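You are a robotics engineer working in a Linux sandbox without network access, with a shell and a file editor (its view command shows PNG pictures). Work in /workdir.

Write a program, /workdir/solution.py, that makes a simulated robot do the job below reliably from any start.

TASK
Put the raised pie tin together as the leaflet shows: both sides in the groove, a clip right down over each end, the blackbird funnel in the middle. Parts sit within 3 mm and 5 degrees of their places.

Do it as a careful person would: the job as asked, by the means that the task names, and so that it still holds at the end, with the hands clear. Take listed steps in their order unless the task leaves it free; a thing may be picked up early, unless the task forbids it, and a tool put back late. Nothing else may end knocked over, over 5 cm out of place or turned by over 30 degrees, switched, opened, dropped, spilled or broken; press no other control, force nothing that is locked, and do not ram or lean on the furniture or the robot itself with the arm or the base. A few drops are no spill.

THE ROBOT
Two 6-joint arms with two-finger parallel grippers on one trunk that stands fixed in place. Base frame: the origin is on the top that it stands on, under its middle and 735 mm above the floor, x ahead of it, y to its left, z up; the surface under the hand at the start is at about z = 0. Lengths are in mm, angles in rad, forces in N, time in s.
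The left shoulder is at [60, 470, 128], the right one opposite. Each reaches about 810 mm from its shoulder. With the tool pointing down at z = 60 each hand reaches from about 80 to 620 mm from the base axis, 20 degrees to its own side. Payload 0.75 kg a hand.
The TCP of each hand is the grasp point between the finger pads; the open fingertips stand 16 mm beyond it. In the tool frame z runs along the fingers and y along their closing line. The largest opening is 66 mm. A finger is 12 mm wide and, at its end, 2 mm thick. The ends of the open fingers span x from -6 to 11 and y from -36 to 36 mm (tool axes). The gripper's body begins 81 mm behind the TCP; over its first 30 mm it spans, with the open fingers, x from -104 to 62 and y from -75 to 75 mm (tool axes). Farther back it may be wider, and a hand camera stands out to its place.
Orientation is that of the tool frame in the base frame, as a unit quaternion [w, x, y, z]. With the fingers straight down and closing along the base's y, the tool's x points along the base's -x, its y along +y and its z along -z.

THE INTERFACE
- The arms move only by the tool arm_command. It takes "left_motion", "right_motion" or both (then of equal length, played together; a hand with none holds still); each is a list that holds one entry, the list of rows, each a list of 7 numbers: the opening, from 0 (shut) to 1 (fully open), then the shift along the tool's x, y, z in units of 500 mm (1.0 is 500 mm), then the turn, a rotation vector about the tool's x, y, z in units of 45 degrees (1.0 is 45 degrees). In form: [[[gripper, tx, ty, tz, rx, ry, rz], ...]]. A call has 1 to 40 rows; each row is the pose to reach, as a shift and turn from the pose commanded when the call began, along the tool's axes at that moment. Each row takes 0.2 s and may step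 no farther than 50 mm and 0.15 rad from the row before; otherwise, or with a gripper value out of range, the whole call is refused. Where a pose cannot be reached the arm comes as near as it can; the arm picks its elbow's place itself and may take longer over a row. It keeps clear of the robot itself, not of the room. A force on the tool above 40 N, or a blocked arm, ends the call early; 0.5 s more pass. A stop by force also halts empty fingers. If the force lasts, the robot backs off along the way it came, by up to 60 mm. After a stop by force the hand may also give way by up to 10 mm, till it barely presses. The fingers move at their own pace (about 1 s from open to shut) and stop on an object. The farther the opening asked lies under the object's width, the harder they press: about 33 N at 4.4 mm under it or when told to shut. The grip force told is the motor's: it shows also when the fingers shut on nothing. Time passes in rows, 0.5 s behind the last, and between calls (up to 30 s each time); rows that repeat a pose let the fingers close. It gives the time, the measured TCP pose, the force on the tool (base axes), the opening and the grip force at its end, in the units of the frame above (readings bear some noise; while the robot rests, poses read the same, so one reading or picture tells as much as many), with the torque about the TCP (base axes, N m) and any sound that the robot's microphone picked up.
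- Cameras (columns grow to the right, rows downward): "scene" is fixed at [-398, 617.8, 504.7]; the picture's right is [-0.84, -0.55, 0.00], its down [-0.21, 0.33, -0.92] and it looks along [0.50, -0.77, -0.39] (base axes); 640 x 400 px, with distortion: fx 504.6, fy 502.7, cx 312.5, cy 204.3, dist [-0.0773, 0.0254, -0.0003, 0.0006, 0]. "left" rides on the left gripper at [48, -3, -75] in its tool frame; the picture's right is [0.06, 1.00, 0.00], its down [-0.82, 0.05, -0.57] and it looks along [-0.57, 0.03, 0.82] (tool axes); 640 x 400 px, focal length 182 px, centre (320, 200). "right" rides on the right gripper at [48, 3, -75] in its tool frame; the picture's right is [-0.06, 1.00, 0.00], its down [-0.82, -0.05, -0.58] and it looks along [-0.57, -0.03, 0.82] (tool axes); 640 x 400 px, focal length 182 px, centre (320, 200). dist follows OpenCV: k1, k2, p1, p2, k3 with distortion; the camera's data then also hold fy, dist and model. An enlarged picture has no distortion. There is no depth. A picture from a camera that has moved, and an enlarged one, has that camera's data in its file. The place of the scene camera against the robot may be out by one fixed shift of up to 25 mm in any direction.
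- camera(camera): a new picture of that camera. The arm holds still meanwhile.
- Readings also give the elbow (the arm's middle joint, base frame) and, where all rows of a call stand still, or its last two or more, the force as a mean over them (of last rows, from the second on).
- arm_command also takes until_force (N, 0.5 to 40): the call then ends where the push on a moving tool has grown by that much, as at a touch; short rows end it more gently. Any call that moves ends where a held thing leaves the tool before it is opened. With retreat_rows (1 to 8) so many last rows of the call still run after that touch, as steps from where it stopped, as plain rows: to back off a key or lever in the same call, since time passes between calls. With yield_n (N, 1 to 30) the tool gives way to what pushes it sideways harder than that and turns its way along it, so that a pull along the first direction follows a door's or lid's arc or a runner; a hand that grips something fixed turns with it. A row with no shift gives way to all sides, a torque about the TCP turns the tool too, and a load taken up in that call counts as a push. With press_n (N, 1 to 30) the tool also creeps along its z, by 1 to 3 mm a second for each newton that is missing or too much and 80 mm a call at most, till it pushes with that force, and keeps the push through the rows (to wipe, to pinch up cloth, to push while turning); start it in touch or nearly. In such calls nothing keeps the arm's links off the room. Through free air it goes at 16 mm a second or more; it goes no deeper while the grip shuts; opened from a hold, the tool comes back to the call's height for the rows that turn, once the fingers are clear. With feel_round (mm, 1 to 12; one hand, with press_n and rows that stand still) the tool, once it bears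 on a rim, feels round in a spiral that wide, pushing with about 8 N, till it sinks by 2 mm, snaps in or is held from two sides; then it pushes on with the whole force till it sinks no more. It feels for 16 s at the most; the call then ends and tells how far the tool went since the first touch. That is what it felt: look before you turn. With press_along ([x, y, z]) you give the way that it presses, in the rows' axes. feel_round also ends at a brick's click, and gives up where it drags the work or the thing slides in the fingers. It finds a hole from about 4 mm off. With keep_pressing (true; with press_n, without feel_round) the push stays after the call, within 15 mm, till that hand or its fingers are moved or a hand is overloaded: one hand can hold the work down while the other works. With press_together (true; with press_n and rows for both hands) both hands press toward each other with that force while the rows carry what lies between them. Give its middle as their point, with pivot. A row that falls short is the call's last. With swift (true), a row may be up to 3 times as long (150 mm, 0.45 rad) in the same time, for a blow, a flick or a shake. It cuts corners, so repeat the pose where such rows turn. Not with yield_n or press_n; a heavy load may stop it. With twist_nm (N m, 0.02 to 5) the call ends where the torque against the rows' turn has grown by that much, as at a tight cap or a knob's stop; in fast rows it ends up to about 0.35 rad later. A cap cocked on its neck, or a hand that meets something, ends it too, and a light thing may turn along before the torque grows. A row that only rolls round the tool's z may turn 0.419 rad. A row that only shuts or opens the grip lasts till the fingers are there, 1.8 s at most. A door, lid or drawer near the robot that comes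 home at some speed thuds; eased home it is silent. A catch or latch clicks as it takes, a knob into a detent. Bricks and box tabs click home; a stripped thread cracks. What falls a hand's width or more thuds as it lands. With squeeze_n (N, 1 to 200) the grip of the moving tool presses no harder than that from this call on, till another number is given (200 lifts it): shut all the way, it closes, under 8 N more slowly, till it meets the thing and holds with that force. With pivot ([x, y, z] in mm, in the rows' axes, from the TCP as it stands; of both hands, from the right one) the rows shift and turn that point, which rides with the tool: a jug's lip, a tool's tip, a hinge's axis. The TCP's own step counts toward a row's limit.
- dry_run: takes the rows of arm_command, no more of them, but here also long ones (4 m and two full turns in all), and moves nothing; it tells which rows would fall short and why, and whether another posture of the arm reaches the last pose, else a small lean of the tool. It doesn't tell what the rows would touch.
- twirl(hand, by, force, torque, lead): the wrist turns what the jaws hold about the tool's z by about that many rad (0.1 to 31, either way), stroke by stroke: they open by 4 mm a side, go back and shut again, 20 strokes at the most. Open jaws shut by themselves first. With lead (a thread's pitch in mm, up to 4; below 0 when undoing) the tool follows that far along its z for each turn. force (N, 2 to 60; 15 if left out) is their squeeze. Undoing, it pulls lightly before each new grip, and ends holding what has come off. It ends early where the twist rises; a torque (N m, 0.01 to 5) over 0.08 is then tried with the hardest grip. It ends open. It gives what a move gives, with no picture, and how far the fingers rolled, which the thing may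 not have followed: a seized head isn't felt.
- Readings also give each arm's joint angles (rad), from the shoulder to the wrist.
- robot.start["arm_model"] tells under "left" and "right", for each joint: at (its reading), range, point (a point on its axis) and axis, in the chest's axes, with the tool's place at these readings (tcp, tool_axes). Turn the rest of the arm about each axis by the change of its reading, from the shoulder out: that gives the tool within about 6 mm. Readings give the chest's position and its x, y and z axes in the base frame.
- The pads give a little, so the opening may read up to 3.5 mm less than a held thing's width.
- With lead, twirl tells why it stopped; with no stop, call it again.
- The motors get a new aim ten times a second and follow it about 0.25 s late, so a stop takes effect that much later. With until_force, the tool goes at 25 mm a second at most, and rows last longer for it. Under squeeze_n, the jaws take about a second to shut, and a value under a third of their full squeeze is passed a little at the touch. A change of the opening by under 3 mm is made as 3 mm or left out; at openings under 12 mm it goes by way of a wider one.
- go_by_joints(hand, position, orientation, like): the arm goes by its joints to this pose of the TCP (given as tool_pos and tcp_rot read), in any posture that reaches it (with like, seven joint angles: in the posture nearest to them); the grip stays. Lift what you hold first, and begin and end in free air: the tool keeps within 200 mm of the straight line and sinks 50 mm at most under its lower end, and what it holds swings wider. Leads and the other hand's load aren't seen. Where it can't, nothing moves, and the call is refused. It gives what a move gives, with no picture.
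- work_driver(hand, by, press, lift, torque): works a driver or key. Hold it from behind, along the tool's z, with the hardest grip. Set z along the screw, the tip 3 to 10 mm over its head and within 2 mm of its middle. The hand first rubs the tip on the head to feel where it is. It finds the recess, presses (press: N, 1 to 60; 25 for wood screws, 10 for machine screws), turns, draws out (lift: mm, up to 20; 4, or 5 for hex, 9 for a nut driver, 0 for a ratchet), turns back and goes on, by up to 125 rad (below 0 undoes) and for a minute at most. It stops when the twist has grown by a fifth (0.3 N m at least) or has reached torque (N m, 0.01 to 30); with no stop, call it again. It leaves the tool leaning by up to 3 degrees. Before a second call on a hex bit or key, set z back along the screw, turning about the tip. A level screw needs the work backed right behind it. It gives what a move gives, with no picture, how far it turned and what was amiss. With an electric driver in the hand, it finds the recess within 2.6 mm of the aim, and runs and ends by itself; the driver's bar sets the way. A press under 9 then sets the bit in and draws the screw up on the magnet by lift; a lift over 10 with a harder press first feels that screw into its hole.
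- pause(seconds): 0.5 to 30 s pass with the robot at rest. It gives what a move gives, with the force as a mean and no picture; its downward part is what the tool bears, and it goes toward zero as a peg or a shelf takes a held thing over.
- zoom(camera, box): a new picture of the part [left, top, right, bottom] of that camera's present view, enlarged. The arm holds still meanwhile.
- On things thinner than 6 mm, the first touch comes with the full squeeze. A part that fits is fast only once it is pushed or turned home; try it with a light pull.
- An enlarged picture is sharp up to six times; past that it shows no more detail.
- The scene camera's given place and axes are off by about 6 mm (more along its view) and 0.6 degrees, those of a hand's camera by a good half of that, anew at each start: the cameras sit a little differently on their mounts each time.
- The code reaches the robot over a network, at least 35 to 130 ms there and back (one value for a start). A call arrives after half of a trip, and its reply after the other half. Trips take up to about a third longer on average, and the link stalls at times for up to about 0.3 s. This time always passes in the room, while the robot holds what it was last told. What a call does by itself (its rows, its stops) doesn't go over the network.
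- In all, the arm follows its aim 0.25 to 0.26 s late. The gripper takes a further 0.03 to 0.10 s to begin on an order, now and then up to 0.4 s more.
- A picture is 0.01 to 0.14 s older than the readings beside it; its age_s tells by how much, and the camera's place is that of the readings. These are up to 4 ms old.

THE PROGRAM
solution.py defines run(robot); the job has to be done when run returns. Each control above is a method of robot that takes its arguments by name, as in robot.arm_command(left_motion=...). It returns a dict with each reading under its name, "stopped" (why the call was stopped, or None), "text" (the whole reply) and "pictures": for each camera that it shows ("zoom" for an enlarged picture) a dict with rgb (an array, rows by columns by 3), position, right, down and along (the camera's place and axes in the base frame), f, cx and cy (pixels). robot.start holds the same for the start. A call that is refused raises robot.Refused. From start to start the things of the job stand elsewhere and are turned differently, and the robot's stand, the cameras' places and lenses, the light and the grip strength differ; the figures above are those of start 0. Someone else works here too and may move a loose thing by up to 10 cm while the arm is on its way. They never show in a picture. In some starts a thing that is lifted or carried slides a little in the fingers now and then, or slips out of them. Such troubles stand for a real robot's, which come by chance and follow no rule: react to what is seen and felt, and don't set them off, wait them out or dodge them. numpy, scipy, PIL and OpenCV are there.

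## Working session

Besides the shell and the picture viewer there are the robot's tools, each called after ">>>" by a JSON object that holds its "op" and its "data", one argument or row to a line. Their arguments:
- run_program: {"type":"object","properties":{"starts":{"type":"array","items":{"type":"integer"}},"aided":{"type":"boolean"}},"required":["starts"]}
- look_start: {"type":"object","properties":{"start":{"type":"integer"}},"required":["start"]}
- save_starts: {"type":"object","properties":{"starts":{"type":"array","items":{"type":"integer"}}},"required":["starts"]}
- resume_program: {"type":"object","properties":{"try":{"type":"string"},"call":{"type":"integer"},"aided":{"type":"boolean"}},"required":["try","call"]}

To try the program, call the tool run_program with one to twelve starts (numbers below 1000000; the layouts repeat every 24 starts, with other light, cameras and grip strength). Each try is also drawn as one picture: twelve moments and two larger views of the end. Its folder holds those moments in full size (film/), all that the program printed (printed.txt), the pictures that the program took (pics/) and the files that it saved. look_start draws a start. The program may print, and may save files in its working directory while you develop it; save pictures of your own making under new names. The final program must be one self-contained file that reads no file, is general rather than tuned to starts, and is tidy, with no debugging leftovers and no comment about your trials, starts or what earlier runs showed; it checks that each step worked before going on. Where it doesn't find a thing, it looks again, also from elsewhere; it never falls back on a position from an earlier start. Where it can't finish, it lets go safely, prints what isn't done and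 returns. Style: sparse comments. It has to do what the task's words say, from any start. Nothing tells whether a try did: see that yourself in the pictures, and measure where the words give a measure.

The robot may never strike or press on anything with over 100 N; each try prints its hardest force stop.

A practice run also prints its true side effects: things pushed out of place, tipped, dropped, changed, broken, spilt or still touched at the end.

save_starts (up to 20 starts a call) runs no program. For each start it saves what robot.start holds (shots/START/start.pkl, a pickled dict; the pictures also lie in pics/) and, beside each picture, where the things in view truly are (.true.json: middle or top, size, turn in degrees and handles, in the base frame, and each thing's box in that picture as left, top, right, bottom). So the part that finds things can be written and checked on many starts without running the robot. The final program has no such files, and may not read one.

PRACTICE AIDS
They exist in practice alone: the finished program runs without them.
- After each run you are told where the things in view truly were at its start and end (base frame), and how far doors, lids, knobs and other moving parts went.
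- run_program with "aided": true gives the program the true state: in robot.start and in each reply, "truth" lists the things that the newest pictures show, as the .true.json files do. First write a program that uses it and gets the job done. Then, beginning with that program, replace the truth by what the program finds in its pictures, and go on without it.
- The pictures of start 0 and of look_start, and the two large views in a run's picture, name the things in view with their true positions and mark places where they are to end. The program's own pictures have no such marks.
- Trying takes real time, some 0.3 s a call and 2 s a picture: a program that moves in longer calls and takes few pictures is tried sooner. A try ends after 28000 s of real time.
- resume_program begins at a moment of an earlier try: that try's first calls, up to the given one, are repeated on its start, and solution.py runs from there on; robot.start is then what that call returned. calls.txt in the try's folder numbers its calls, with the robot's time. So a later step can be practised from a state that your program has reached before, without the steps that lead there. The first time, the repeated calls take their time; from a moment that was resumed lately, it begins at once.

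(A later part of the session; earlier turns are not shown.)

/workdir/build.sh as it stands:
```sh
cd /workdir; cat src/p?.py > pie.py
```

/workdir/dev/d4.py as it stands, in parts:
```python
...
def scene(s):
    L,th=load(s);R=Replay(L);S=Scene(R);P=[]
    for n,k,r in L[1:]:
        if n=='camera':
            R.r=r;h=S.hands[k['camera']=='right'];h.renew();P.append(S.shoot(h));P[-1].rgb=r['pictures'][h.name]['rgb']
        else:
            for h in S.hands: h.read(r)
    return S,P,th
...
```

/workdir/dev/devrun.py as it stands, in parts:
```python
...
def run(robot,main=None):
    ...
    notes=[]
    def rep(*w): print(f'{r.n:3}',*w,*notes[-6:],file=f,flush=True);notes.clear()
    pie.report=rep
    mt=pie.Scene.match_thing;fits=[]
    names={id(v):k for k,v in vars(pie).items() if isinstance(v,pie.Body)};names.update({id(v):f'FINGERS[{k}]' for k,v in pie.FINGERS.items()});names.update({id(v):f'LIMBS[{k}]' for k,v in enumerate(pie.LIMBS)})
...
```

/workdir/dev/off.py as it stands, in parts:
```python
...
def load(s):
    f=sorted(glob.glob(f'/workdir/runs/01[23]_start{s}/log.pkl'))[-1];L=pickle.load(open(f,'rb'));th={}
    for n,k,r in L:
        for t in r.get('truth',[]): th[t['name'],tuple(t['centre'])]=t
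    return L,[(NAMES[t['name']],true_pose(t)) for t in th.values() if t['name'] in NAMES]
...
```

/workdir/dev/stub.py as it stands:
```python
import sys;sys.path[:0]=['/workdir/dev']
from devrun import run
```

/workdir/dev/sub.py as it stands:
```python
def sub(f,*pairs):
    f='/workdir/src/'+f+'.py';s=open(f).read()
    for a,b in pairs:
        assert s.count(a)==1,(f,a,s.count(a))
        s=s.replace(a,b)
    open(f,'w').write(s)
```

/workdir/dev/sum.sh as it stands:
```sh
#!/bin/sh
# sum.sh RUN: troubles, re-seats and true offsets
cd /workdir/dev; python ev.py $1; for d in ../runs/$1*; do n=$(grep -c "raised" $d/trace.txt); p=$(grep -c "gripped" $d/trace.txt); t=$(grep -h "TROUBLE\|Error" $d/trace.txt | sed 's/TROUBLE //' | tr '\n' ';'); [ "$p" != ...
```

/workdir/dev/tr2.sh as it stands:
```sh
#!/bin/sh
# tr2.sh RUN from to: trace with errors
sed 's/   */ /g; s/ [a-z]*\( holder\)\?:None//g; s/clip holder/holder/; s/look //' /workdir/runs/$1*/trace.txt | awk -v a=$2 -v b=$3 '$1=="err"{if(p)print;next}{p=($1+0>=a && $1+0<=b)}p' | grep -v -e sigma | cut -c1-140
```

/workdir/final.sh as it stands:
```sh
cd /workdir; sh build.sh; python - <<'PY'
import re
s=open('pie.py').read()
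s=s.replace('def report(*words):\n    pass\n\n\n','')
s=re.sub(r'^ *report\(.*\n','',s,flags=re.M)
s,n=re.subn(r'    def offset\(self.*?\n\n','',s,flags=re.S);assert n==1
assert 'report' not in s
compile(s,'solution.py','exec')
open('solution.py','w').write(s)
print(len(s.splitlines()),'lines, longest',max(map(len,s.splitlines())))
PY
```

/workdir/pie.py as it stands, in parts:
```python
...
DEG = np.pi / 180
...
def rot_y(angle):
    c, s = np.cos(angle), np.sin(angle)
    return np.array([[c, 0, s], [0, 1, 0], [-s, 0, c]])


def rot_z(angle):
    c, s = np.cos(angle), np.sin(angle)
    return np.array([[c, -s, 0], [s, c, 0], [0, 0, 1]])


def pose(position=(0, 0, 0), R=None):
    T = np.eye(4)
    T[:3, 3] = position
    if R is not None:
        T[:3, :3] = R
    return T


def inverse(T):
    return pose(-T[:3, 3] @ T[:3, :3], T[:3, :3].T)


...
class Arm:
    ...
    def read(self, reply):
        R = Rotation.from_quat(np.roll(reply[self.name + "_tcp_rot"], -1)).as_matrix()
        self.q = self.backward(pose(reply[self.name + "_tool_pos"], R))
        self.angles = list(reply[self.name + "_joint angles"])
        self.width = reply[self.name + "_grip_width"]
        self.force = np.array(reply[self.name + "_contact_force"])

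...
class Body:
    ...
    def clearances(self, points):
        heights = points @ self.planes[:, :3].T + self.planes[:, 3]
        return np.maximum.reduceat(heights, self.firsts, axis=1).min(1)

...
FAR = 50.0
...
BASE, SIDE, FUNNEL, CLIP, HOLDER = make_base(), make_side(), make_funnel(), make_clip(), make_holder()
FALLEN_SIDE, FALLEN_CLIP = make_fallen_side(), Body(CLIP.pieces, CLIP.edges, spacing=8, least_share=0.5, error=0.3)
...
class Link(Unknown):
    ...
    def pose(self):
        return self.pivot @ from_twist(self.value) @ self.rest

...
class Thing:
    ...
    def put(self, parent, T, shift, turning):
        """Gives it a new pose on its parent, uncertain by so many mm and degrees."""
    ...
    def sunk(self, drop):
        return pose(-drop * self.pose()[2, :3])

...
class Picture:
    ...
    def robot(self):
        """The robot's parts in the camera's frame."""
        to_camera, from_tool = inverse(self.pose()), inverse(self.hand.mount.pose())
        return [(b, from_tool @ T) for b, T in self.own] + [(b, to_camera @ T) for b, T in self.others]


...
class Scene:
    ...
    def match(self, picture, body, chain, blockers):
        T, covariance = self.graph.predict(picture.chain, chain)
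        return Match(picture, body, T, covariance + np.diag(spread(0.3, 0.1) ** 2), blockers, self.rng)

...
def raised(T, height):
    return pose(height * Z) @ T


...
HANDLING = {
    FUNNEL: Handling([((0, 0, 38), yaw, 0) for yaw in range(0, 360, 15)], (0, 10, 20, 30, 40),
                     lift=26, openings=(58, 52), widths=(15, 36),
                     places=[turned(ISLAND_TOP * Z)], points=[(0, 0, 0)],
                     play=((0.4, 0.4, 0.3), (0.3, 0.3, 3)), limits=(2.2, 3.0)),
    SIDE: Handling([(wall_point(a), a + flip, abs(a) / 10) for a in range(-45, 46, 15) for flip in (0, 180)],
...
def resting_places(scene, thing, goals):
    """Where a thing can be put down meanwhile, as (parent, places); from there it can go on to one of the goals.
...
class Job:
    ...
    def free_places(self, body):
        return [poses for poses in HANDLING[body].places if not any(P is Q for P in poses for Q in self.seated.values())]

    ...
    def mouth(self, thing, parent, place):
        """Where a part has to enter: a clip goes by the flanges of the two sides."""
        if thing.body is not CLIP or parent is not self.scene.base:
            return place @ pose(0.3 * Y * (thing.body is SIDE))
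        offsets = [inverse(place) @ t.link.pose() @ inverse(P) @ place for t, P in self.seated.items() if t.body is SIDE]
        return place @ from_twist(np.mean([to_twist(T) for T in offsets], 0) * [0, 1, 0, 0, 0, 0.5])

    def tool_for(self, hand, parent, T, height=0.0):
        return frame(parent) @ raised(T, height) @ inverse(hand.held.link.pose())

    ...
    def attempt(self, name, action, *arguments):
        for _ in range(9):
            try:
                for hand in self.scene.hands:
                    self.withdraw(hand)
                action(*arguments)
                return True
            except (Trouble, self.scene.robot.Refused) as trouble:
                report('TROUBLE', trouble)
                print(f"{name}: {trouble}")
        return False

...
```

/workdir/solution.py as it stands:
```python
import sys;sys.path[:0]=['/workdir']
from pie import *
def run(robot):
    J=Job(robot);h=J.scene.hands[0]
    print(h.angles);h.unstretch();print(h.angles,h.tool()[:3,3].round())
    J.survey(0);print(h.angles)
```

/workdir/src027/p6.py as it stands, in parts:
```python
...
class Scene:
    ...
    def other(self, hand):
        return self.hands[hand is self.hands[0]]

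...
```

```bash
cd /workdir/dev && python - <<'EOF'
from sub import sub
sub('p8',('''            except (Trouble, self.scene.robot.Refused) as trouble:
''','''            except Exception as trouble:  # the next attempt starts from what is known by then
'''))
s=open('devrun.py').read()
s=s.replace("    def rep(*w): print(","    def rep(*w):\n        if w[0]=='TROUBLE' and not isinstance(w[1],pie.Trouble): traceback.print_exc(file=f)\n        print(")
open('devrun.py','w').write(s)
EOF
cd .. && sh final.sh && awk 'length>120{print FILENAME": "FNR": "length": "$0}' solution.py; python -m pyflakes solution.py 2>&1 | head; cp dev/stub.py solution.py
```

```text
1979 lines, longest 134
solution.py: 341: 121:         return self.clearances(points[np.linalg.norm(points - self.centre, axis=1) < self.radius + FAR]).min(initial=FAR)
solution.py: 481: 134:          FALLEN_FUNNEL: [pose((-46, 0, z), rot_y(angle * DEG)) for z, angle in ((17.5, 92), (27, 102), (16, 76), (14, 60), (11, 44))],
solution.py: 923: 121:     CLIP: [("yellow", z, strip((0,), (0,)), 0.22) for z in (25, 45, 62)] + [("yellow", 45, 22 * circle(8)[:, :2], -0.3)],
solution.py: 931: 127:                   for name, weight in (("yellow", 0.7), ("pale", 0.3)) for ys, share in (((-4, 4), 0.55), ((-16, 16), -0.45))],
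solution.py: 1085: 125:             guesses += [(12, 12)] + [(5, 5, thing.sunk(drop)) for drop in (12, 24, 36, 48) if isinstance(thing.parent, Hand)]
solution.py: 1128: 122:                 if body in (BASE, HOLDER, FALLEN_SIDE) and thing.last is not None and (inverse(thing.last) @ T)[0, 0] < 0:
solution.py: 1358: 124:                    points=[(0, 0, 0)], entry=SLOT_DEPTH, push=22, play=((1.0, 0.8, 0.8), (1, 1.2, 1.2)), limits=(2.0, 3.5)),
solution.py: 1362: 122:                             (45, 55, 70, 90, 110), lift=40, openings=(54, 50), widths=(15, 36), bite=(3, 0, 9), margin=1),
solution.py: 1368: 125: HANDLING[FALLEN_SIDE].grasps += [(pose(SIDE_HEIGHT * Z, rot_y(np.pi)) @ T, cost) for T, cost in HANDLING[FALLEN_SIDE].grasps]
solution.py: 1418: 130:         spots = [pose((x, y, 0), rot_z(yaw)) @ rest for x, y, yaw in scene.rng.uniform((120, -350, 0), (360, 350, 6.3), (250, 3))]
solution.py: 1633: 124:         for parent, poses in [*resting_places(scene, clip, []), *((scene.base, poses) for poses in self.free_places(CLIP))]:
solution.py: 1691: 121:         return [poses for poses in HANDLING[body].places if not any(P is Q for P in poses for Q in self.seated.values())]
solution.py: 1796: 121:         offsets = [inverse(place) @ t.link.pose() @ inverse(P) @ place for t, P in self.seated.items() if t.body is SIDE]
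solution.py: 1840: 127:         T = self.tool_for(hand, parent, place, -0.8) if clip else self.tool_for(hand, parent, self.mouth(thing, parent, place))
solution.py: 1852: 122:                 other.put(self.scene.base, place if other.body is SIDE else other.link.pose(), *HANDLING[other.body].play)
python3.13: No module named pyflakes
```

```bash
cd /workdir/dev && python - <<'EOF'
from sub import sub
sub('p2',
('''        return self.clearances(points[np.linalg.norm(points - self.centre, axis=1) < self.radius + FAR]).min(initial=FAR)
''','''        nearby = np.linalg.norm(points - self.centre, axis=1) < self.radius + FAR
        return self.clearances(points[nearby]).min(initial=FAR)
'''),
('''rot_y(angle * DEG)) for z, angle in ((17.5''','''rot_y(angle * DEG))
                         for z, angle in ((17.5'''))
sub('p5',
('''for z in (25, 45, 62)] + [("yellow", 45''','''for z in (25, 45, 62)]
    + [("yellow", 45'''),
('''("pale", 0.3)) for ys, share in''','''("pale", 0.3))
                  for ys, share in'''))
sub('p6',
('''            guesses += [(12, 12)] + [(5, 5, thing.sunk(drop)) for drop in (12, 24, 36, 48) if isinstance(thing.parent, Hand)]
''','''            drops = (12, 24, 36, 48) if isinstance(thing.parent, Hand) else ()
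            guesses += [(12, 12)] + [(5, 5, thing.sunk(drop)) for drop in drops]
'''),
('''                if body in (BASE, HOLDER, FALLEN_SIDE) and thing.last is not None and (inverse(thing.last) @ T)[0, 0] < 0:
''','''                if body in (BASE, HOLDER, FALLEN_SIDE) and thing.last is not None and thing.last[:, 0] @ T[:, 0] < 0:
'''))
sub('p7',
('''push=22, play=((1.0, 0.8, 0.8), (1, 1.2, 1.2)), limits=(2.0, 3.5)),''','''push=22,
                   play=((1.0, 0.8, 0.8), (1, 1.2, 1.2)), limits=(2.0, 3.5)),'''),
('''widths=(15, 36), bite=(3, 0, 9), margin=1),''','''widths=(15, 36),
                            bite=(3, 0, 9), margin=1),'''),
('''rot_y(np.pi)) @ T, cost) for T, cost in HANDLING[FALLEN_SIDE].grasps]''','''rot_y(np.pi)) @ T, cost)
                                 for T, cost in HANDLING[FALLEN_SIDE].grasps]'''),
('''rot_z(yaw)) @ rest for x, y, yaw in scene''','''rot_z(yaw)) @ rest
                 for x, y, yaw in scene'''))
sub('p8',
('''        for parent, poses in [*resting_places(scene, clip, []), *((scene.base, poses) for poses in self.free_places(CLIP))]:
''','''        ends = [(scene.base, poses) for poses in self.free_places(CLIP)]
        for parent, poses in [*resting_places(scene, clip, []), *ends]:
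'''),
('''        return [poses for poses in HANDLING[body].places if not any(P is Q for P in poses for Q in self.seated.values())]
''','''        return [poses for poses in HANDLING[body].places
                if not any(P is Q for P in poses for Q in self.seated.values())]
'''),
('''@ inverse(P) @ place for t, P in self.seated.items() if t.body is SIDE]''','''@ inverse(P) @ place
                   for t, P in self.seated.items() if t.body is SIDE]'''),
('''        T = self.tool_for(hand, parent, place, -0.8) if clip else self.tool_for(hand, parent, self.mouth(thing, parent, place))
''','''        T = self.tool_for(hand, parent, raised(place, -0.8) if clip else self.mouth(thing, parent, place))
'''),
('''                other.put(self.scene.base, place if other.body is SIDE else other.link.pose(), *HANDLING[other.body].play)
''','''                T = place if other.body is SIDE else other.link.pose()
                other.put(self.scene.base, T, *HANDLING[other.body].play)
'''))
EOF
cd .. && sh final.sh && python - <<'EOF'
import ast,re
s=open('/workdir/solution.py').read();t=ast.parse(s)
names=[n.name for n in ast.walk(t) if isinstance(n,(ast.FunctionDef,ast.ClassDef))]+[x.id for n in t.body if isinstance(n,ast.Assign) for x in ast.walk(n.targets[0]) if isinstance(x,ast.Name)]
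attrs={n.attr for n in ast.walk(t) if isinstance(n,ast.Attribute) and isinstance(n.ctx,ast.Store)}
loads={n.attr for n in ast.walk(t) if isinstance(n,ast.Attribute) and isinstance(n.ctx,ast.Load)}
print('once:',[n for n in names if len(re.findall(r'\b'+n+r'\b',s))<2],'stored only:',attrs-loads)
EOF
rm -rf src036; cp -r src src036; cp dev/stub.py solution.py
```

```text
1992 lines, longest 120
once: ['run'] stored only: {'agreeing', 'left'}
```

```bash
cd /workdir && python - <<'EOF'
s=open('final.sh').read()
s=s.replace("assert 'report' not in s","s,n=re.subn(r'self.edges, self.agreeing, self.left = edges, agreeing, left','self.edges = edges',s);assert n==1\nassert 'report' not in s")
open('final.sh','w').write(s)
EOF
sh final.sh; cp dev/stub.py solution.py
```

```text
1992 lines, longest 120
```

>>> {"op": "run_program", "data": {
  "starts": [437,426,445,446,447,448,449,450,451,452,453,454],
  "aided": true
}}

```text
start 437: the program ran to its end; ended at 690 s after 355 calls; force stops 0; side effects: none; picture: runs/037_start437/film.png
truly, at the start (base frame, mm): pie tin base middle [192.0, 84.0, 9.0], turned -30.0 degrees; fluted tin side middle [199.0, 319.0, 38.0], turned 51.0 degrees; fluted tin side middle [195.0, -313.0, 38.0], turned -74.0 degrees; copper clip middle [76.0, -208.0, 50.0], turned -106.0 degrees; blackbird pie funnel middle [13.0, 192.0, 46.0], turned 51.0 degrees; clip holder middle [67.0, -237.0, 33.0], turned -106.0 degrees; leaflet middle [506.0, 55.0, 133.0], turned -93.0 degrees
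truly, at the end (base frame, mm): pie tin base middle [193.0, 83.0, 9.0], turned -30.0 degrees; fluted tin side middle [204.0, 105.0, 42.0], turned -29.0 degrees; fluted tin side middle [181.0, 62.0, 42.0], turned 151.0 degrees; copper clip middle [113.0, 128.0, 63.0], turned -29.0 degrees; copper clip middle [272.0, 40.0, 63.0], turned 150.0 degrees; blackbird pie funnel middle [193.0, 83.0, 57.0], turned 152.0 degrees; clip holder middle [66.0, -237.0, 33.0], turned -106.0 degrees

start 426: the program ran to its end; ended at 584 s after 303 calls; force stops 0; side effects: none; picture: runs/037_start426/film.png
truly, at the start (base frame, mm): pie tin base middle [189.0, -15.0, 9.0], turned -102.0 degrees; fluted tin side middle [275.0, 274.0, 38.0], turned -106.0 degrees; fluted tin side middle [260.0, -335.0, 38.0], turned 110.0 degrees; copper clip middle [43.0, -165.0, 50.0], turned -77.0 degrees; copper clip middle [57.0, -224.0, 50.0], turned -77.0 degrees; blackbird pie funnel middle [96.0, 243.0, 46.0], turned -141.0 degrees; leaflet middle [500.0, 66.0, 133.0], turned -102.0 degrees
truly, at the end (base frame, mm): pie tin base middle [189.0, -15.0, 9.0], turned -102.0 degrees; fluted tin side middle [165.0, -9.0, 42.0], turned 78.0 degrees; fluted tin side middle [213.0, -19.0, 42.0], turned -102.0 degrees; copper clip middle [170.0, -102.0, 63.0], turned -102.0 degrees; copper clip middle [207.0, 73.0, 63.0], turned -102.0 degrees; blackbird pie funnel middle [189.0, -15.0, 57.0], turned 77.0 degrees; clip holder middle [48.0, -195.0, 33.0], turned -78.0 degrees

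start 445: the program ran to its end; ended at 690 s after 359 calls; force stops 0; side effects: none; picture: runs/037_start445/film.png
truly, at the start (base frame, mm): pie tin base middle [187.0, -70.0, 9.0], turned -77.0 degrees; fluted tin side middle [264.0, 299.0, 38.0], turned 170.0 degrees; fluted tin side middle [250.0, -319.0, 38.0], turned -98.0 degrees; copper clip middle [105.0, -253.0, 50.0], turned -88.0 degrees; copper clip middle [107.0, -312.0, 50.0], turned -88.0 degrees; blackbird pie funnel middle [57.0, 89.0, 46.0], turned -71.0 degrees; leaflet middle [472.0, -125.0, 133.0], turned -93.0 degrees; clip holder middle [106.0, -283.0, 33.0], turned -88.0 degrees
truly, at the end (base frame, mm): pie tin base middle [186.0, -65.0, 9.0], turned -82.0 degrees; fluted tin side middle [162.0, -69.0, 42.0], turned 98.0 degrees; fluted tin side middle [211.0, -62.0, 42.0], turned -82.0 degrees; copper clip middle [174.0, 24.0, 63.0], turned -83.0 degrees; copper clip middle [199.0, -155.0, 63.0], turned -82.0 degrees; blackbird pie funnel middle [186.0, -65.0, 57.0], turned -83.0 degrees; clip holder middle [106.0, -283.0, 33.0], turned -87.0 degrees; leaflet middle [472.0, -125.0, 133.0], turned -93.0 degrees
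the first side: the side isn't where it was

start 446: the program ran to its end; ended at 642 s after 329 calls; force stops 0; side effects: none; picture: runs/037_start446/film.png
truly, at the start (base frame, mm): pie tin base middle [229.0, -86.0, 9.0], turned -100.0 degrees; fluted tin side middle [238.0, 274.0, 38.0], turned -12.0 degrees; fluted tin side middle [401.0, -360.0, 38.0], turned -18.0 degrees; copper clip middle [14.0, -243.0, 50.0], turned -116.0 degrees; leaflet middle [457.0, -48.0, 133.0], turned -97.0 degrees; clip holder middle [27.0, -216.0, 33.0], turned -116.0 degrees
truly, at the end (base frame, mm): pie tin base middle [230.0, -88.0, 9.0], turned -100.0 degrees; fluted tin side middle [206.0, -84.0, 42.0], turned 80.0 degrees; fluted tin side middle [254.0, -92.0, 42.0], turned -100.0 degrees; copper clip middle [214.0, -176.0, 63.0], turned -100.0 degrees; blackbird pie funnel middle [230.0, -89.0, 57.0], turned 78.0 degrees; clip holder middle [27.0, -216.0, 33.0], turned -117.0 degrees
the first side: the side isn't where it was

start 447: the program ran to its end; ended at 724 s after 370 calls; force stops 0; side effects: none; picture: runs/037_start447/film.png
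truly, at the start (base frame, mm): pie tin base middle [179.0, 4.0, 9.0], turned 85.0 degrees; fluted tin side middle [338.0, 322.0, 38.0], turned -14.0 degrees; fluted tin side middle [258.0, -249.0, 38.0], turned -97.0 degrees; copper clip middle [95.0, -202.0, 50.0], turned -114.0 degrees; copper clip middle [71.0, -257.0, 50.0], turned -114.0 degrees; blackbird pie funnel middle [173.0, 187.0, 46.0], turned 103.0 degrees; leaflet middle [483.0, -93.0, 133.0], turned -76.0 degrees; clip holder middle [83.0, -229.0, 33.0], turned -114.0 degrees
truly, at the end (base frame, mm): pie tin base middle [179.0, 5.0, 9.0], turned 85.0 degrees; fluted tin side middle [203.0, 2.0, 42.0], turned -95.0 degrees; fluted tin side middle [154.0, 7.0, 42.0], turned 85.0 degrees; copper clip middle [186.0, 93.0, 63.0], turned -95.0 degrees; copper clip middle [171.0, -83.0, 63.0], turned -94.0 degrees; blackbird pie funnel middle [179.0, 5.0, 57.0], turned -95.0 degrees; clip holder middle [82.0, -229.0, 33.0], turned -114.0 degrees; leaflet middle [483.0, -93.0, 133.0], turned -76.0 degrees

start 448: the program ran to its end; ended at 673 s after 331 calls; force stops 0; side effects: none; picture: runs/037_start448/film.png
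truly, at the start (base frame, mm): pie tin base middle [191.0, -46.0, 9.0], turned 100.0 degrees; fluted tin side middle [234.0, 306.0, 38.0], turned 101.0 degrees; fluted tin side middle [235.0, -363.0, 38.0], turned 163.0 degrees; copper clip middle [30.0, -221.0, 50.0], turned -79.0 degrees; copper clip middle [42.0, -280.0, 50.0], turned -79.0 degrees; blackbird pie funnel middle [-20.0, 177.0, 46.0], turned -146.0 degrees; clip holder middle [36.0, -251.0, 33.0], turned -79.0 degrees; leaflet middle [435.0, 14.0, 133.0], turned -81.0 degrees
truly, at the end (base frame, mm): pie tin base middle [191.0, -46.0, 9.0], turned 100.0 degrees; fluted tin side middle [167.0, -50.0, 42.0], turned 100.0 degrees; fluted tin side middle [215.0, -42.0, 42.0], turned -80.0 degrees; copper clip middle [206.0, -134.0, 63.0], turned -81.0 degrees; copper clip middle [175.0, 43.0, 63.0], turned 100.0 degrees; blackbird pie funnel middle [191.0, -47.0, 57.0], turned -80.0 degrees; clip holder middle [36.0, -251.0, 33.0], turned -79.0 degrees
the first side: the side slipped out

start 449: the program ran to its end; ended at 572 s after 291 calls; force stops 0; side effects: none; picture: runs/037_start449/film.png
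truly, at the start (base frame, mm): pie tin base middle [253.0, 63.0, 9.0], turned 88.0 degrees; fluted tin side middle [333.0, 355.0, 38.0], turned 47.0 degrees; fluted tin side middle [283.0, -281.0, 38.0], turned -100.0 degrees; copper clip middle [124.0, -118.0, 50.0], turned -64.0 degrees; copper clip middle [150.0, -172.0, 50.0], turned -64.0 degrees; blackbird pie funnel middle [158.0, 238.0, 46.0], turned 21.0 degrees; leaflet middle [495.0, -67.0, 133.0], turned -103.0 degrees; clip holder middle [137.0, -145.0, 33.0], turned -64.0 degrees
truly, at the end (base frame, mm): pie tin base middle [254.0, 63.0, 9.0], turned 88.0 degrees; fluted tin side middle [229.0, 64.0, 42.0], turned 88.0 degrees; fluted tin side middle [278.0, 62.0, 42.0], turned -92.0 degrees; copper clip middle [257.0, 153.0, 63.0], turned 88.0 degrees; copper clip middle [250.0, -27.0, 63.0], turned -92.0 degrees; blackbird pie funnel middle [253.0, 63.0, 57.0], turned 88.0 degrees; clip holder middle [138.0, -145.0, 33.0], turned -64.0 degrees

start 450: the program ran to its end; ended at 742 s after 373 calls; force stops 0; side effects: none; picture: runs/037_start450/film.png
truly, at the start (base frame, mm): pie tin base middle [189.0, -15.0, 9.0], turned -102.0 degrees; fluted tin side middle [275.0, 274.0, 38.0], turned -106.0 degrees; fluted tin side middle [260.0, -335.0, 38.0], turned 110.0 degrees; copper clip middle [43.0, -165.0, 50.0], turned -77.0 degrees; copper clip middle [57.0, -224.0, 50.0], turned -77.0 degrees; blackbird pie funnel middle [96.0, 243.0, 46.0], turned -141.0 degrees
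truly, at the end (base frame, mm): pie tin base middle [189.0, -16.0, 9.0], turned -103.0 degrees; fluted tin side middle [165.0, -12.0, 42.0], turned 77.0 degrees; fluted tin side middle [213.0, -21.0, 42.0], turned -103.0 degrees; copper clip middle [169.0, -104.0, 63.0], turned -103.0 degrees; copper clip middle [209.0, 70.0, 63.0], turned -103.0 degrees; blackbird pie funnel middle [189.0, -17.0, 57.0], turned 79.0 degrees; clip holder middle [50.0, -195.0, 33.0], turned -77.0 degrees
the first side: the side slipped out

start 451: the program ran to its end; ended at 664 s after 337 calls; force stops 0; side effects: none; picture: runs/037_start451/film.png
truly, at the start (base frame, mm): pie tin base middle [188.0, 49.0, 9.0], turned 15.0 degrees; fluted tin side middle [272.0, 196.0, 38.0], turned 8.0 degrees; fluted tin side middle [242.0, -255.0, 38.0], turned 111.0 degrees; blackbird pie funnel middle [50.0, 177.0, 46.0], turned -157.0 degrees; leaflet middle [517.0, 32.0, 133.0], turned -92.0 degrees; clip holder middle [48.0, -162.0, 33.0], turned -87.0 degrees
truly, at the end (base frame, mm): pie tin base middle [188.0, 48.0, 9.0], turned 16.0 degrees; fluted tin side middle [182.0, 73.0, 42.0], turned 15.0 degrees; fluted tin side middle [194.0, 25.0, 42.0], turned -165.0 degrees; copper clip middle [275.0, 72.0, 63.0], turned 15.0 degrees; copper clip middle [102.0, 25.0, 63.0], turned -164.0 degrees; blackbird pie funnel middle [189.0, 48.0, 57.0], turned 16.0 degrees; clip holder middle [48.0, -162.0, 33.0], turned -87.0 degrees

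start 452: the program ran to its end; ended at 580 s after 292 calls; force stops 0; side effects: none; picture: runs/037_start452/film.png
truly, at the start (base frame, mm): pie tin base middle [186.0, -6.0, 9.0], turned 49.0 degrees; fluted tin side middle [106.0, 265.0, 38.0], turned 146.0 degrees; fluted tin side middle [290.0, -353.0, 38.0], turned 29.0 degrees; copper clip middle [32.0, -272.0, 50.0], turned -68.0 degrees; copper clip middle [55.0, -328.0, 50.0], turned -68.0 degrees; blackbird pie funnel middle [-5.0, -127.0, 46.0], turned -121.0 degrees; leaflet middle [437.0, -24.0, 133.0], turned -89.0 degrees; clip holder middle [44.0, -300.0, 33.0], turned -68.0 degrees
truly, at the end (base frame, mm): pie tin base middle [187.0, -6.0, 9.0], turned 49.0 degrees; fluted tin side middle [205.0, -23.0, 42.0], turned -132.0 degrees; fluted tin side middle [169.0, 11.0, 42.0], turned 48.0 degrees; copper clip middle [246.0, 61.0, 63.0], turned 48.0 degrees; copper clip middle [128.0, -73.0, 63.0], turned -131.0 degrees; blackbird pie funnel middle [187.0, -5.0, 57.0], turned -131.0 degrees; clip holder middle [45.0, -300.0, 33.0], turned -68.0 degrees
the second clip: no hand can move the clip

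start 453: the program ran to its end; ended at 608 s after 302 calls; force stops 0; side effects: none; picture: runs/037_start453/film.png
truly, at the start (base frame, mm): pie tin base middle [183.0, -56.0, 9.0], turned -84.0 degrees; fluted tin side middle [196.0, 315.0, 38.0], turned 30.0 degrees; fluted tin side middle [272.0, -340.0, 38.0], turned 92.0 degrees; blackbird pie funnel middle [120.0, 96.0, 46.0], turned 93.0 degrees; clip holder middle [11.0, -218.0, 33.0], turned -85.0 degrees
truly, at the end (base frame, mm): pie tin base middle [184.0, -57.0, 9.0], turned -84.0 degrees; fluted tin side middle [159.0, -60.0, 42.0], turned 96.0 degrees; fluted tin side middle [208.0, -54.0, 42.0], turned -84.0 degrees; copper clip middle [193.0, -146.0, 63.0], turned -84.0 degrees; copper clip middle [174.0, 32.0, 63.0], turned -84.0 degrees; blackbird pie funnel middle [184.0, -58.0, 57.0], turned 94.0 degrees; clip holder middle [12.0, -218.0, 33.0], turned -85.0 degrees
the first side: the side isn't where it was

start 454: the program ran to its end; ended at 670 s after 336 calls; force stops 0; side effects: none; picture: runs/037_start454/film.png
truly, at the start (base frame, mm): pie tin base middle [156.0, -37.0, 9.0], turned -77.0 degrees; fluted tin side middle [132.0, 197.0, 38.0], turned -84.0 degrees; fluted tin side middle [263.0, -287.0, 38.0], turned -100.0 degrees; copper clip middle [14.0, -102.0, 50.0], turned -94.0 degrees; copper clip middle [9.0, -162.0, 50.0], turned -94.0 degrees; blackbird pie funnel middle [-22.0, 130.0, 46.0], turned 39.0 degrees; clip holder middle [12.0, -132.0, 33.0], turned -94.0 degrees; leaflet middle [455.0, 61.0, 133.0], turned -83.0 degrees
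truly, at the end (base frame, mm): pie tin base middle [156.0, -37.0, 9.0], turned -77.0 degrees; fluted tin side middle [180.0, -31.0, 42.0], turned -78.0 degrees; fluted tin side middle [132.0, -42.0, 42.0], turned 102.0 degrees; copper clip middle [137.0, 52.0, 63.0], turned -78.0 degrees; copper clip middle [175.0, -124.0, 63.0], turned -78.0 degrees; blackbird pie funnel middle [157.0, -37.0, 57.0], turned 98.0 degrees
the first clip: the clip doesn't go in
```

```bash
cd /workdir && sh dev/sum.sh 037 2>&1 | cut -c1-170 | tail -24; cat > dev/mv.py <<'EOF'
"""mv.py RUN kind: calls at which a thing truly moved"""
import pickle,sys
L=pickle.load(open(f'/workdir/runs/{sys.argv[1]}/log.pkl','rb'));last=None
for i,(n,k,r) in enumerate(L):
    for e in r.get('truth') or []:
        if sys.argv[2] in e['name']:
            c=[round(v) for v in e['centre']]+[round(e['yaw'])]
            if last is None or max(abs(a-b) for a,b in zip(c,last))>1: print(i,c,end='; ');last=c
print()
EOF
python dev/mv.py 037_start445 base
```

```text
426 C+(-1.0,-0.5,0|0,0) C-(0.2,-0.7,0|0,0) F(0.0,0.0,0|-1,0) S+(-1.1,-0.2,0|0,0) S-(-0.9,-0.2,0|0,0)
437 C+(-0.1,2.3,0|0,0) C-(-1.8,-1.0,0|1,0) F(0.0,0.0,0|2,0) S+(-1.5,0.1,0|1,0) S-(0.1,0.3,0|1,0)
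445 C+(0.9,0.3,0|0,0) C-(0.2,0.5,0|-1,0) F(0.0,0.0,0|-1,0) S+(0.5,0.7,0|0,0) S-(0.6,0.2,0|0,0)
446 C+(-0.6,-0.5,0|0,0) C-(0.4,1.5,0|-1,0) F(1.0,0.2,0|-2,0) S+(-0.2,-0.2,0|0,0) S-(0.2,0.2,0|0,0)
447 C+(-1.7,0.7,0|0,0) C-(1.6,0.3,0|1,0) F(0.0,0.0,0|0,0) S+(-0.2,0.6,0|0,0) S-(-0.9,0.3,0|0,0)
448 C+(0.4,0.3,0|0,0) C-(0.7,0.5,0|-1,0) F(-1.0,0.2,0|0,0) S+(0.2,-0.2,0|0,0) S-(-0.2,0.2,0|0,0)
449 C+(0.0,0.1,0|0,0) C-(-0.1,0.9,0|0,0) F(-0.0,1.0,0|0,0) S+(0.1,0.5,0|0,0) S-(-0.2,0.5,0|0,0)
450 C+(0.2,0.3,0|0,0) C-(1.7,0.1,0|0,0) F(1.0,0.2,0|2,0) S+(-0.5,0.0,0|0,0) S-(1.5,0.2,0|0,0)
451 C+(0.2,-0.9,0|-1,0) C-(1.0,1.6,0|0,0) F(1.0,-0.3,0|0,0) S+(1.1,1.2,0|-1,0) S-(-0.6,0.7,0|-1,0)
452 C+(-0.7,-0.6,0|-1,0) C-(0.7,0.6,0|0,0) F(0.8,0.7,0|0,0) S+(1.0,0.2,0|-1,0) S-(-1.0,-0.2,0|-1,0)
453 C+(-0.5,-0.4,0|0,0) C-(0.4,-0.6,0|0,0) F(1.0,-0.1,0|-2,0) S+(-0.5,-0.3,0|0,0) S-(0.4,-0.7,0|0,0)
454 C+(-1.0,-1.1,0|-1,0) C-(-1.0,1.5,0|-1,0) F(0.2,1.0,0|-5,0) S+(-0.4,0.2,0|-1,0) S-(-0.5,-0.0,0|-1,0)
437: picks 6 reseats 1 
445: picks 6 reseats 0  70 the side isn't where it was;
446: picks 5 reseats 0  83 the side isn't where it was;
447: picks 7 reseats 1 
448: picks 6 reseats 0  80 the side slipped out;
450: picks 7 reseats 1  83 the side slipped out;
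451: picks 6 reseats 0 
452: picks 5 reseats 0 221 no hand can move the clip;
453: picks 5 reseats 0  64 the side isn't where it was;
454: picks 5 reseats 0 211 the clip doesn't go in;
0 [187, -70, 9, -77]; 152 [186, -65, 9, -82]; 
```

```bash
cd /workdir/dev && sh tr2.sh 037_start454 0 62 | grep -v -e "down \[" -e searched | cut -c1-130 | tail -27; python mv.py 037_start454 funnel; sh tr2.sh 037_start445 140 160 | cut -c1-120 | grep -v "^ err"
```

```text
 20 funnel left [ 0. 0. 38.] -10 base fu120/149s2
 22 reviewed fu112/147s1 fu111/150s1
 23 left 685 funnel:True fu115/147s1 fu114/146s1
 err funnel[-3.3 0.1 -0. 1.2]t0
 27 left 553 funnel:True fu128/148s1
 err funnel[-3.1 0.1 -0. 1.2]t0
 29 left 415 funnel:True fu120/146s1
 err funnel[-3.1 0.1 -0. 1.2]t0
 31 left 268 funnel:True fu118/146s1
 err funnel[-3.1 0.2 -0. 1.3]t0
 33 settle 2 [[-0.2, -0.0, 0.3]]
 34 gripped 31.7 [ 0.3 0.1 0.4 -0. 0. -0. ]
 36 left 246 funnel:True fu92/129s0 fu91/128s0
 err funnel[-3.8 0.3 -0.3 2.3]t0
 36 lifted 31.7 [ 0. 0.1 0.1 -0.4 0.5 -0.1]
 36 deliver base [ 0. 0. 11.]
 41 left 182 base:True funnel:True fu107/133s3
 err funnel[-3.3 -1.6 1.3 4.6]t1 base[-2.9 -0.2 -0.5 -0.5]t0
 43 right 615 base:True funnel:True fu34/50s2 fu33/50s1
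 err funnel[-3.3 -0.8 0.6 4.8]t1 base[-2.9 0.1 -0.5 -0.5]t0
 43 staged 31.4 [ 1.4 0.1 2.8 0.4 -0.3 -0.1]
 45 left 182 base:True funnel:True fu99/134s1 fu98/131s0 fu103/134s1 fu40/127s1 fu26/109s2 fu22/103s1
 err funnel[-3.8 -1.2 0. 5.1]t1 base[-2.9 0.1 -0.5 -0.5]t0
 47 right 679 base:True funnel:True fu29/40s2 fu27/41s3
 err funnel[-3.6 -1.1 0.6 5. ]t1 base[-2.9 0.1 -0.5 -0.6]t0
 49 settle 2 [[0.1, -0.4, 0.7]]
 57 pressed 0.5 [ 1. 0.2 0.6 0.3 -0.5 0.2]
0 [-22, 130, 46, 39]; 35 [-22, 132, 71, 38]; 37 [36, 101, 77, 32]; 38 [89, 60, 78, 51]; 39 [117, 17, 79, 77]; 40 [156, -34, 79, 98]; 44 [155, -37, 62, 97]; 48 [155, -35, 62, 98]; 49 [156, -36, 67, 98]; 50 [157, -37, 63, 98]; 51 [157, -37, 61, 98]; 52 [156, -36, 59, 98]; 53 [156, -36, 57, 98]; 
142 reviewed si43/82s1 si46/82s1 fu72/122s1 fu91/127s1
143 right 262 base:True side:True si42/83s1 si49/82s0
147 right 237 side:True si26/53s1 si23/51s2
149 right 182 side:False si16/46s1 si16/43s2 si15/49s2
151 settle 2 [[0.4, -0.1, 0.1]]
152 gripped 2.5 [ 0.1 -0.4 0.2 -0. -0. -0. ]
154 right 182 si10/19s3
154 lifted 2.5 [0. 0. 0. 0. 0. 0.]
154 deliver base [0. 0. 4.]
156 right 182 base:True si11/22s2 si13/22s2 si13/19s2 si13/19s2 si13/19s2 si14/23s2
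158 left 317 side:False si20/77s5 si71/129s1 si33/120s2 si31/122s4 si18/109s2 si31/92s4
160 left 515 base:True side:True si103/134s3 si25/121s3 si9/93s2 si8/87s2 si13/21s2 si77/127s1
160 staged 2.5 [ 1.1 0.2 -12.2 -0.6 0. 5.9]
```

```bash
cd /workdir/dev && cat > fy.py <<'EOF'
import pickle,glob,re,numpy as np,sys
o=[]
for d in sorted(sum((glob.glob(f'/workdir/runs/{r}_*') for r in sys.argv[1:]),[])):
    try: L=pickle.load(open(d+'/log.pkl','rb'))
    except Exception: continue
    B=None;bs={}
    for i,(n,k,r) in enumerate(L):
        for e in r.get('truth') or []:
            if 'base' in e['name']: B=e['yaw']
        bs[i]=B
    for l in open(d+'/trace.txt'):
        m=re.match(r'\s*(\d+)\s+result funnel \[(.*?)\]',l)
        if m:
            i=int(m.group(1));v=[float(x) for x in m.group(2).split()]
            f=[e['yaw'] for j in range(max(0,i-4),i+1) for e in L[j][2].get('truth') or [] if 'funnel' in e['name']]
            if f: o.append((v[5],(f[-1]-bs[i]+90)%180-90,d[-3:]))
a=np.array([x[:2] for x in o]);print(len(a),'true rms',a[:,1].std().round(2),'err mean/rms',(a[:,0]-a[:,1]).mean().round(2),(a[:,0]-a[:,1]).std().round(2),'slope',np.polyfit(a[:,1],a[:,0],1).round(2))
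print([(e,round(t,1),s) for e,t,s in o if abs(t)>2.4 or abs(e)>2.4])
EOF
python fy.py 029 030 031 032 033 034 037; sh tr2.sh 037_start454 57 66 | cut -c1-130 | head
```

```text
86 true rms 2.22 err mean/rms 0.38 0.77 slope [0.77 0.24]
[(-3.6, -5.0, '402'), (-3.7, -5.0, '402'), (6.8, 8.0, '405'), (7.5, 8.0, '405'), (-1.1, -3.0, '406'), (-2.7, -5.0, '430'), (-1.7, -3.0, '210'), (-3.1, -4.0, '412'), (-3.5, -4.0, '412'), (2.9, 3.0, '443'), (-3.4, -4.0, '447'), (-3.8, -4.0, '447'), (-4.4, -6.0, '451'), (-4.6, -6.0, '451'), (-2.3, -5.0, '454')]
 57 pressed 0.5 [ 1. 0.2 0.6 0.3 -0.5 0.2]
 63 left 626 funnel:True fu112/133s1
 err funnel[-3. -1. 0. 1.7]t0
 64 left 332 base:True funnel:True fu110/133s1
 err funnel[-3.1 -1. 0.2 2. ]t0 base[-3.1 -0.3 -0.5 -0.7]t0
 64 result funnel [ 0.6 -0.2 0.2 0.2 -0.2 -2.3]
 64 side right [ 0. 48. 72.] -8 base
```

```bash
cd /workdir/dev && sh tr2.sh 037_start445 104 143 | cut -c1-125 | tail -34; python mv.py 037_start445 "side" | tr ';' '\n' | awk '$1>=104 && $1<=153' | tr '\n' ';' | cut -c1-900
```

```text
110 right 227 base:True si8/19s2
 err side[-0.4 -2.4 1.3 -2. ]t2 base[-0.4 -1.3 -0.5 -0.6]t0
112 left 590 base:True side:True si59/92s2
 err side[-0.9 -3.1 -0.5 -1.6]t2 base[-0.5 -1.1 -0.5 -0.6]t0
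114 left 836 base:True side:True si72/94s1
 err side[-0.4 -3. -0.4 -1.6]t2 base[-0.6 -1.1 -0.5 -0.7]t0
114 staged 2.8 [-0.3 -0.2 1.3 0.4 2.2 -0.3]
117 right 231 base:True si4/19s0 si6/19s0 si4/19s0 si5/20s0 si4/18s0 si5/19s0
 err side[-0.4 -1.8 -0.2 -1.8]t0 base[-0.7 -1.1 -0.5 -0.6]t0
119 left 595 base:True side:True si71/95s1
 err side[-1.1 -2.2 -0.2 -1.8]t0 base[-0.6 -1. -0.5 -0.7]t0
120 settle 1 [[-0.3, 0.1, 0.3], [-0.3, 0.1, 0.4], [-0.2, 0.1, 0.5]]
121 down [-0.1 -0.3 6.7] [-1.1 -0.6 1.8]
122 down [ 0.3 -0.1 5.6] [0.1 0.5 1.4]
123 down [0.5 0.4 4. ] [-0.6 1.6 2.4]
124 down [-0. 0.3 1.8] [-0.8 1.2 2. ]
125 down [0. 0.2 0.4] [0.2 1.2 1.7]
126 down [-0.2 -0.1 -0.4] [-0.1 1.2 6.6]
128 pressed -0.4 [-0.2 0.6 -0.5 0.1 0.3 0. ]
133 right 286 base:True side:True si56/66s2
 err side[-0.7 -1.4 -0.4 0.1]t0 base[-0.9 -0.5 -0.5 -0.4]t0
133 result side [-0.7 0.4 0.1 -0. 0.1 1.5]
134 right 286 base:True side:True si51/67s1
 err side[-0.7 -1.2 -0.4 0.2]t0 base[-0.9 -0.5 -0.5 -0.4]t0
136 left 621 base:True side:True si78/100s2
 err side[-0.8 -1. -0.5 0.2]t0 base[-0.9 -0.6 -0.5 -0.4]t0
138 left 515 base:True side:True si75/88s2
 err side[-0.4 -1. -0.6 0.1]t0 base[-0.4 -0.7 -0.5 -0.6]t0
138 result side [-1.4 0.4 -0.1 -0.2 -0.1 1.7]
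138 side right [ 0. 48. 72.] 8 base
142 reviewed si43/82s1 si46/82s1 fu72/122s1 fu91/127s1
143 right 262 base:True side:True si42/83s1 si49/82s0
 err side[-0.7 -0.9 -0.6 0.2]t0 base[-0.7 -0.7 -0.5 -0.5]t0
 104 [264, 299, 38, 170]; 104 [280, -343, 65, -104]; 105 [264, 299, 38, 170]; 105 [264, -259, 73, -113]; 106 [264, 299, 38, 170]; 106 [264, -187, 79, -108]; 107 [264, 299, 38, 170]; 107 [268, -112, 76, -93]; 108 [264, 299, 38, 170]; 108 [270, -35, 76, -77]; 109 [264, 299, 38, 170]; 109 [243, -56, 72, -76]; 110 [264, 299, 38, 170]; 110 [243, -56, 72, -76]; 111 [264, 299, 38, 170]; 111 [243, -57, 73, -76]; 112 [264, 299, 38, 170]; 112 [243, -57, 73, -76]; 113 [264, 299, 38, 170]; 113 [242, -57, 73, -76]; 114 [264, 299, 38, 170]; 114 [242, -57, 73, -76]; 115 [264, 299, 38, 170]; 115 [215, -62, 60, -76]; 116 [264, 299, 38, 170]; 116 [211, -63, 54, -76]; 117 [264, 299, 38, 170]; 117 [211, -63, 54, -76]; 118 [264, 299, 38, 170]; 118 [211, -63, 53, -76]; 119 [264, 299, 38, 170]; 119 [211, -63, 53, -76]; 120 [264, 299, 38, 170]; 120 [211, -63, 53, -76]; 121 [264, 299, 38, 170]; 121 [211, -64, 49
```

```bash
cd /workdir; ls pics | head -30 | tr '\n' ' '; ls runs/002_start1/pics | tr '\n' ' ' | cut -c1-400
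```

```text
a.png b.png m_left0.png m_left1.png m_right0.png m_right1.png m_scene0.png m_scene1.png 000_left.json 000_left.png 000_right.json 000_right.png 000_scene.json 000_scene.png 
```

```bash
cd /workdir/dev && python - <<'EOF'
from sub import sub
sub('p7',("play=((0.4, 0.4, 0.3), (0.3, 0.3, 3)), limits=(2.2, 3.0)","play=((0.4, 0.4, 0.3), (0.3, 0.3, 6)), limits=(2.2, 3.0)"))
EOF
cd .. && sh final.sh && cp solution.py dev/solution_038.py && cat dev/ev2.py
```

```text
1992 lines, longest 120
"""stdin lines: start bx by byaw  (sx sy syaw)x2 (cx cy cyaw)x2 fx fy fyaw -> worst offsets (rounded figures, so +-1 mm)"""
import sys,numpy as np
for l in sys.stdin:
    v=list(map(float,l.split()))
    if not v: continue
    b,*p=np.reshape(v[1:],(6,3));a=np.radians(b[2]);R=np.array([[np.cos(a),np.sin(a)],[-np.sin(a),np.cos(a)]]);o=[]
    for e,k in zip(p,'SSCCF'):
        d=R@(e[:2]-b[:2]);d-={'S':(0,24.5*np.sign(d[1])),'C':(90*np.sign(d[0]),0),'F':(0,0)}[k]
        o.append(f'{k}{np.hypot(*d):.1f}/{abs((e[2]-b[2]+90)%180-90):.0f}')
    print(int(v[0]),*o)
```

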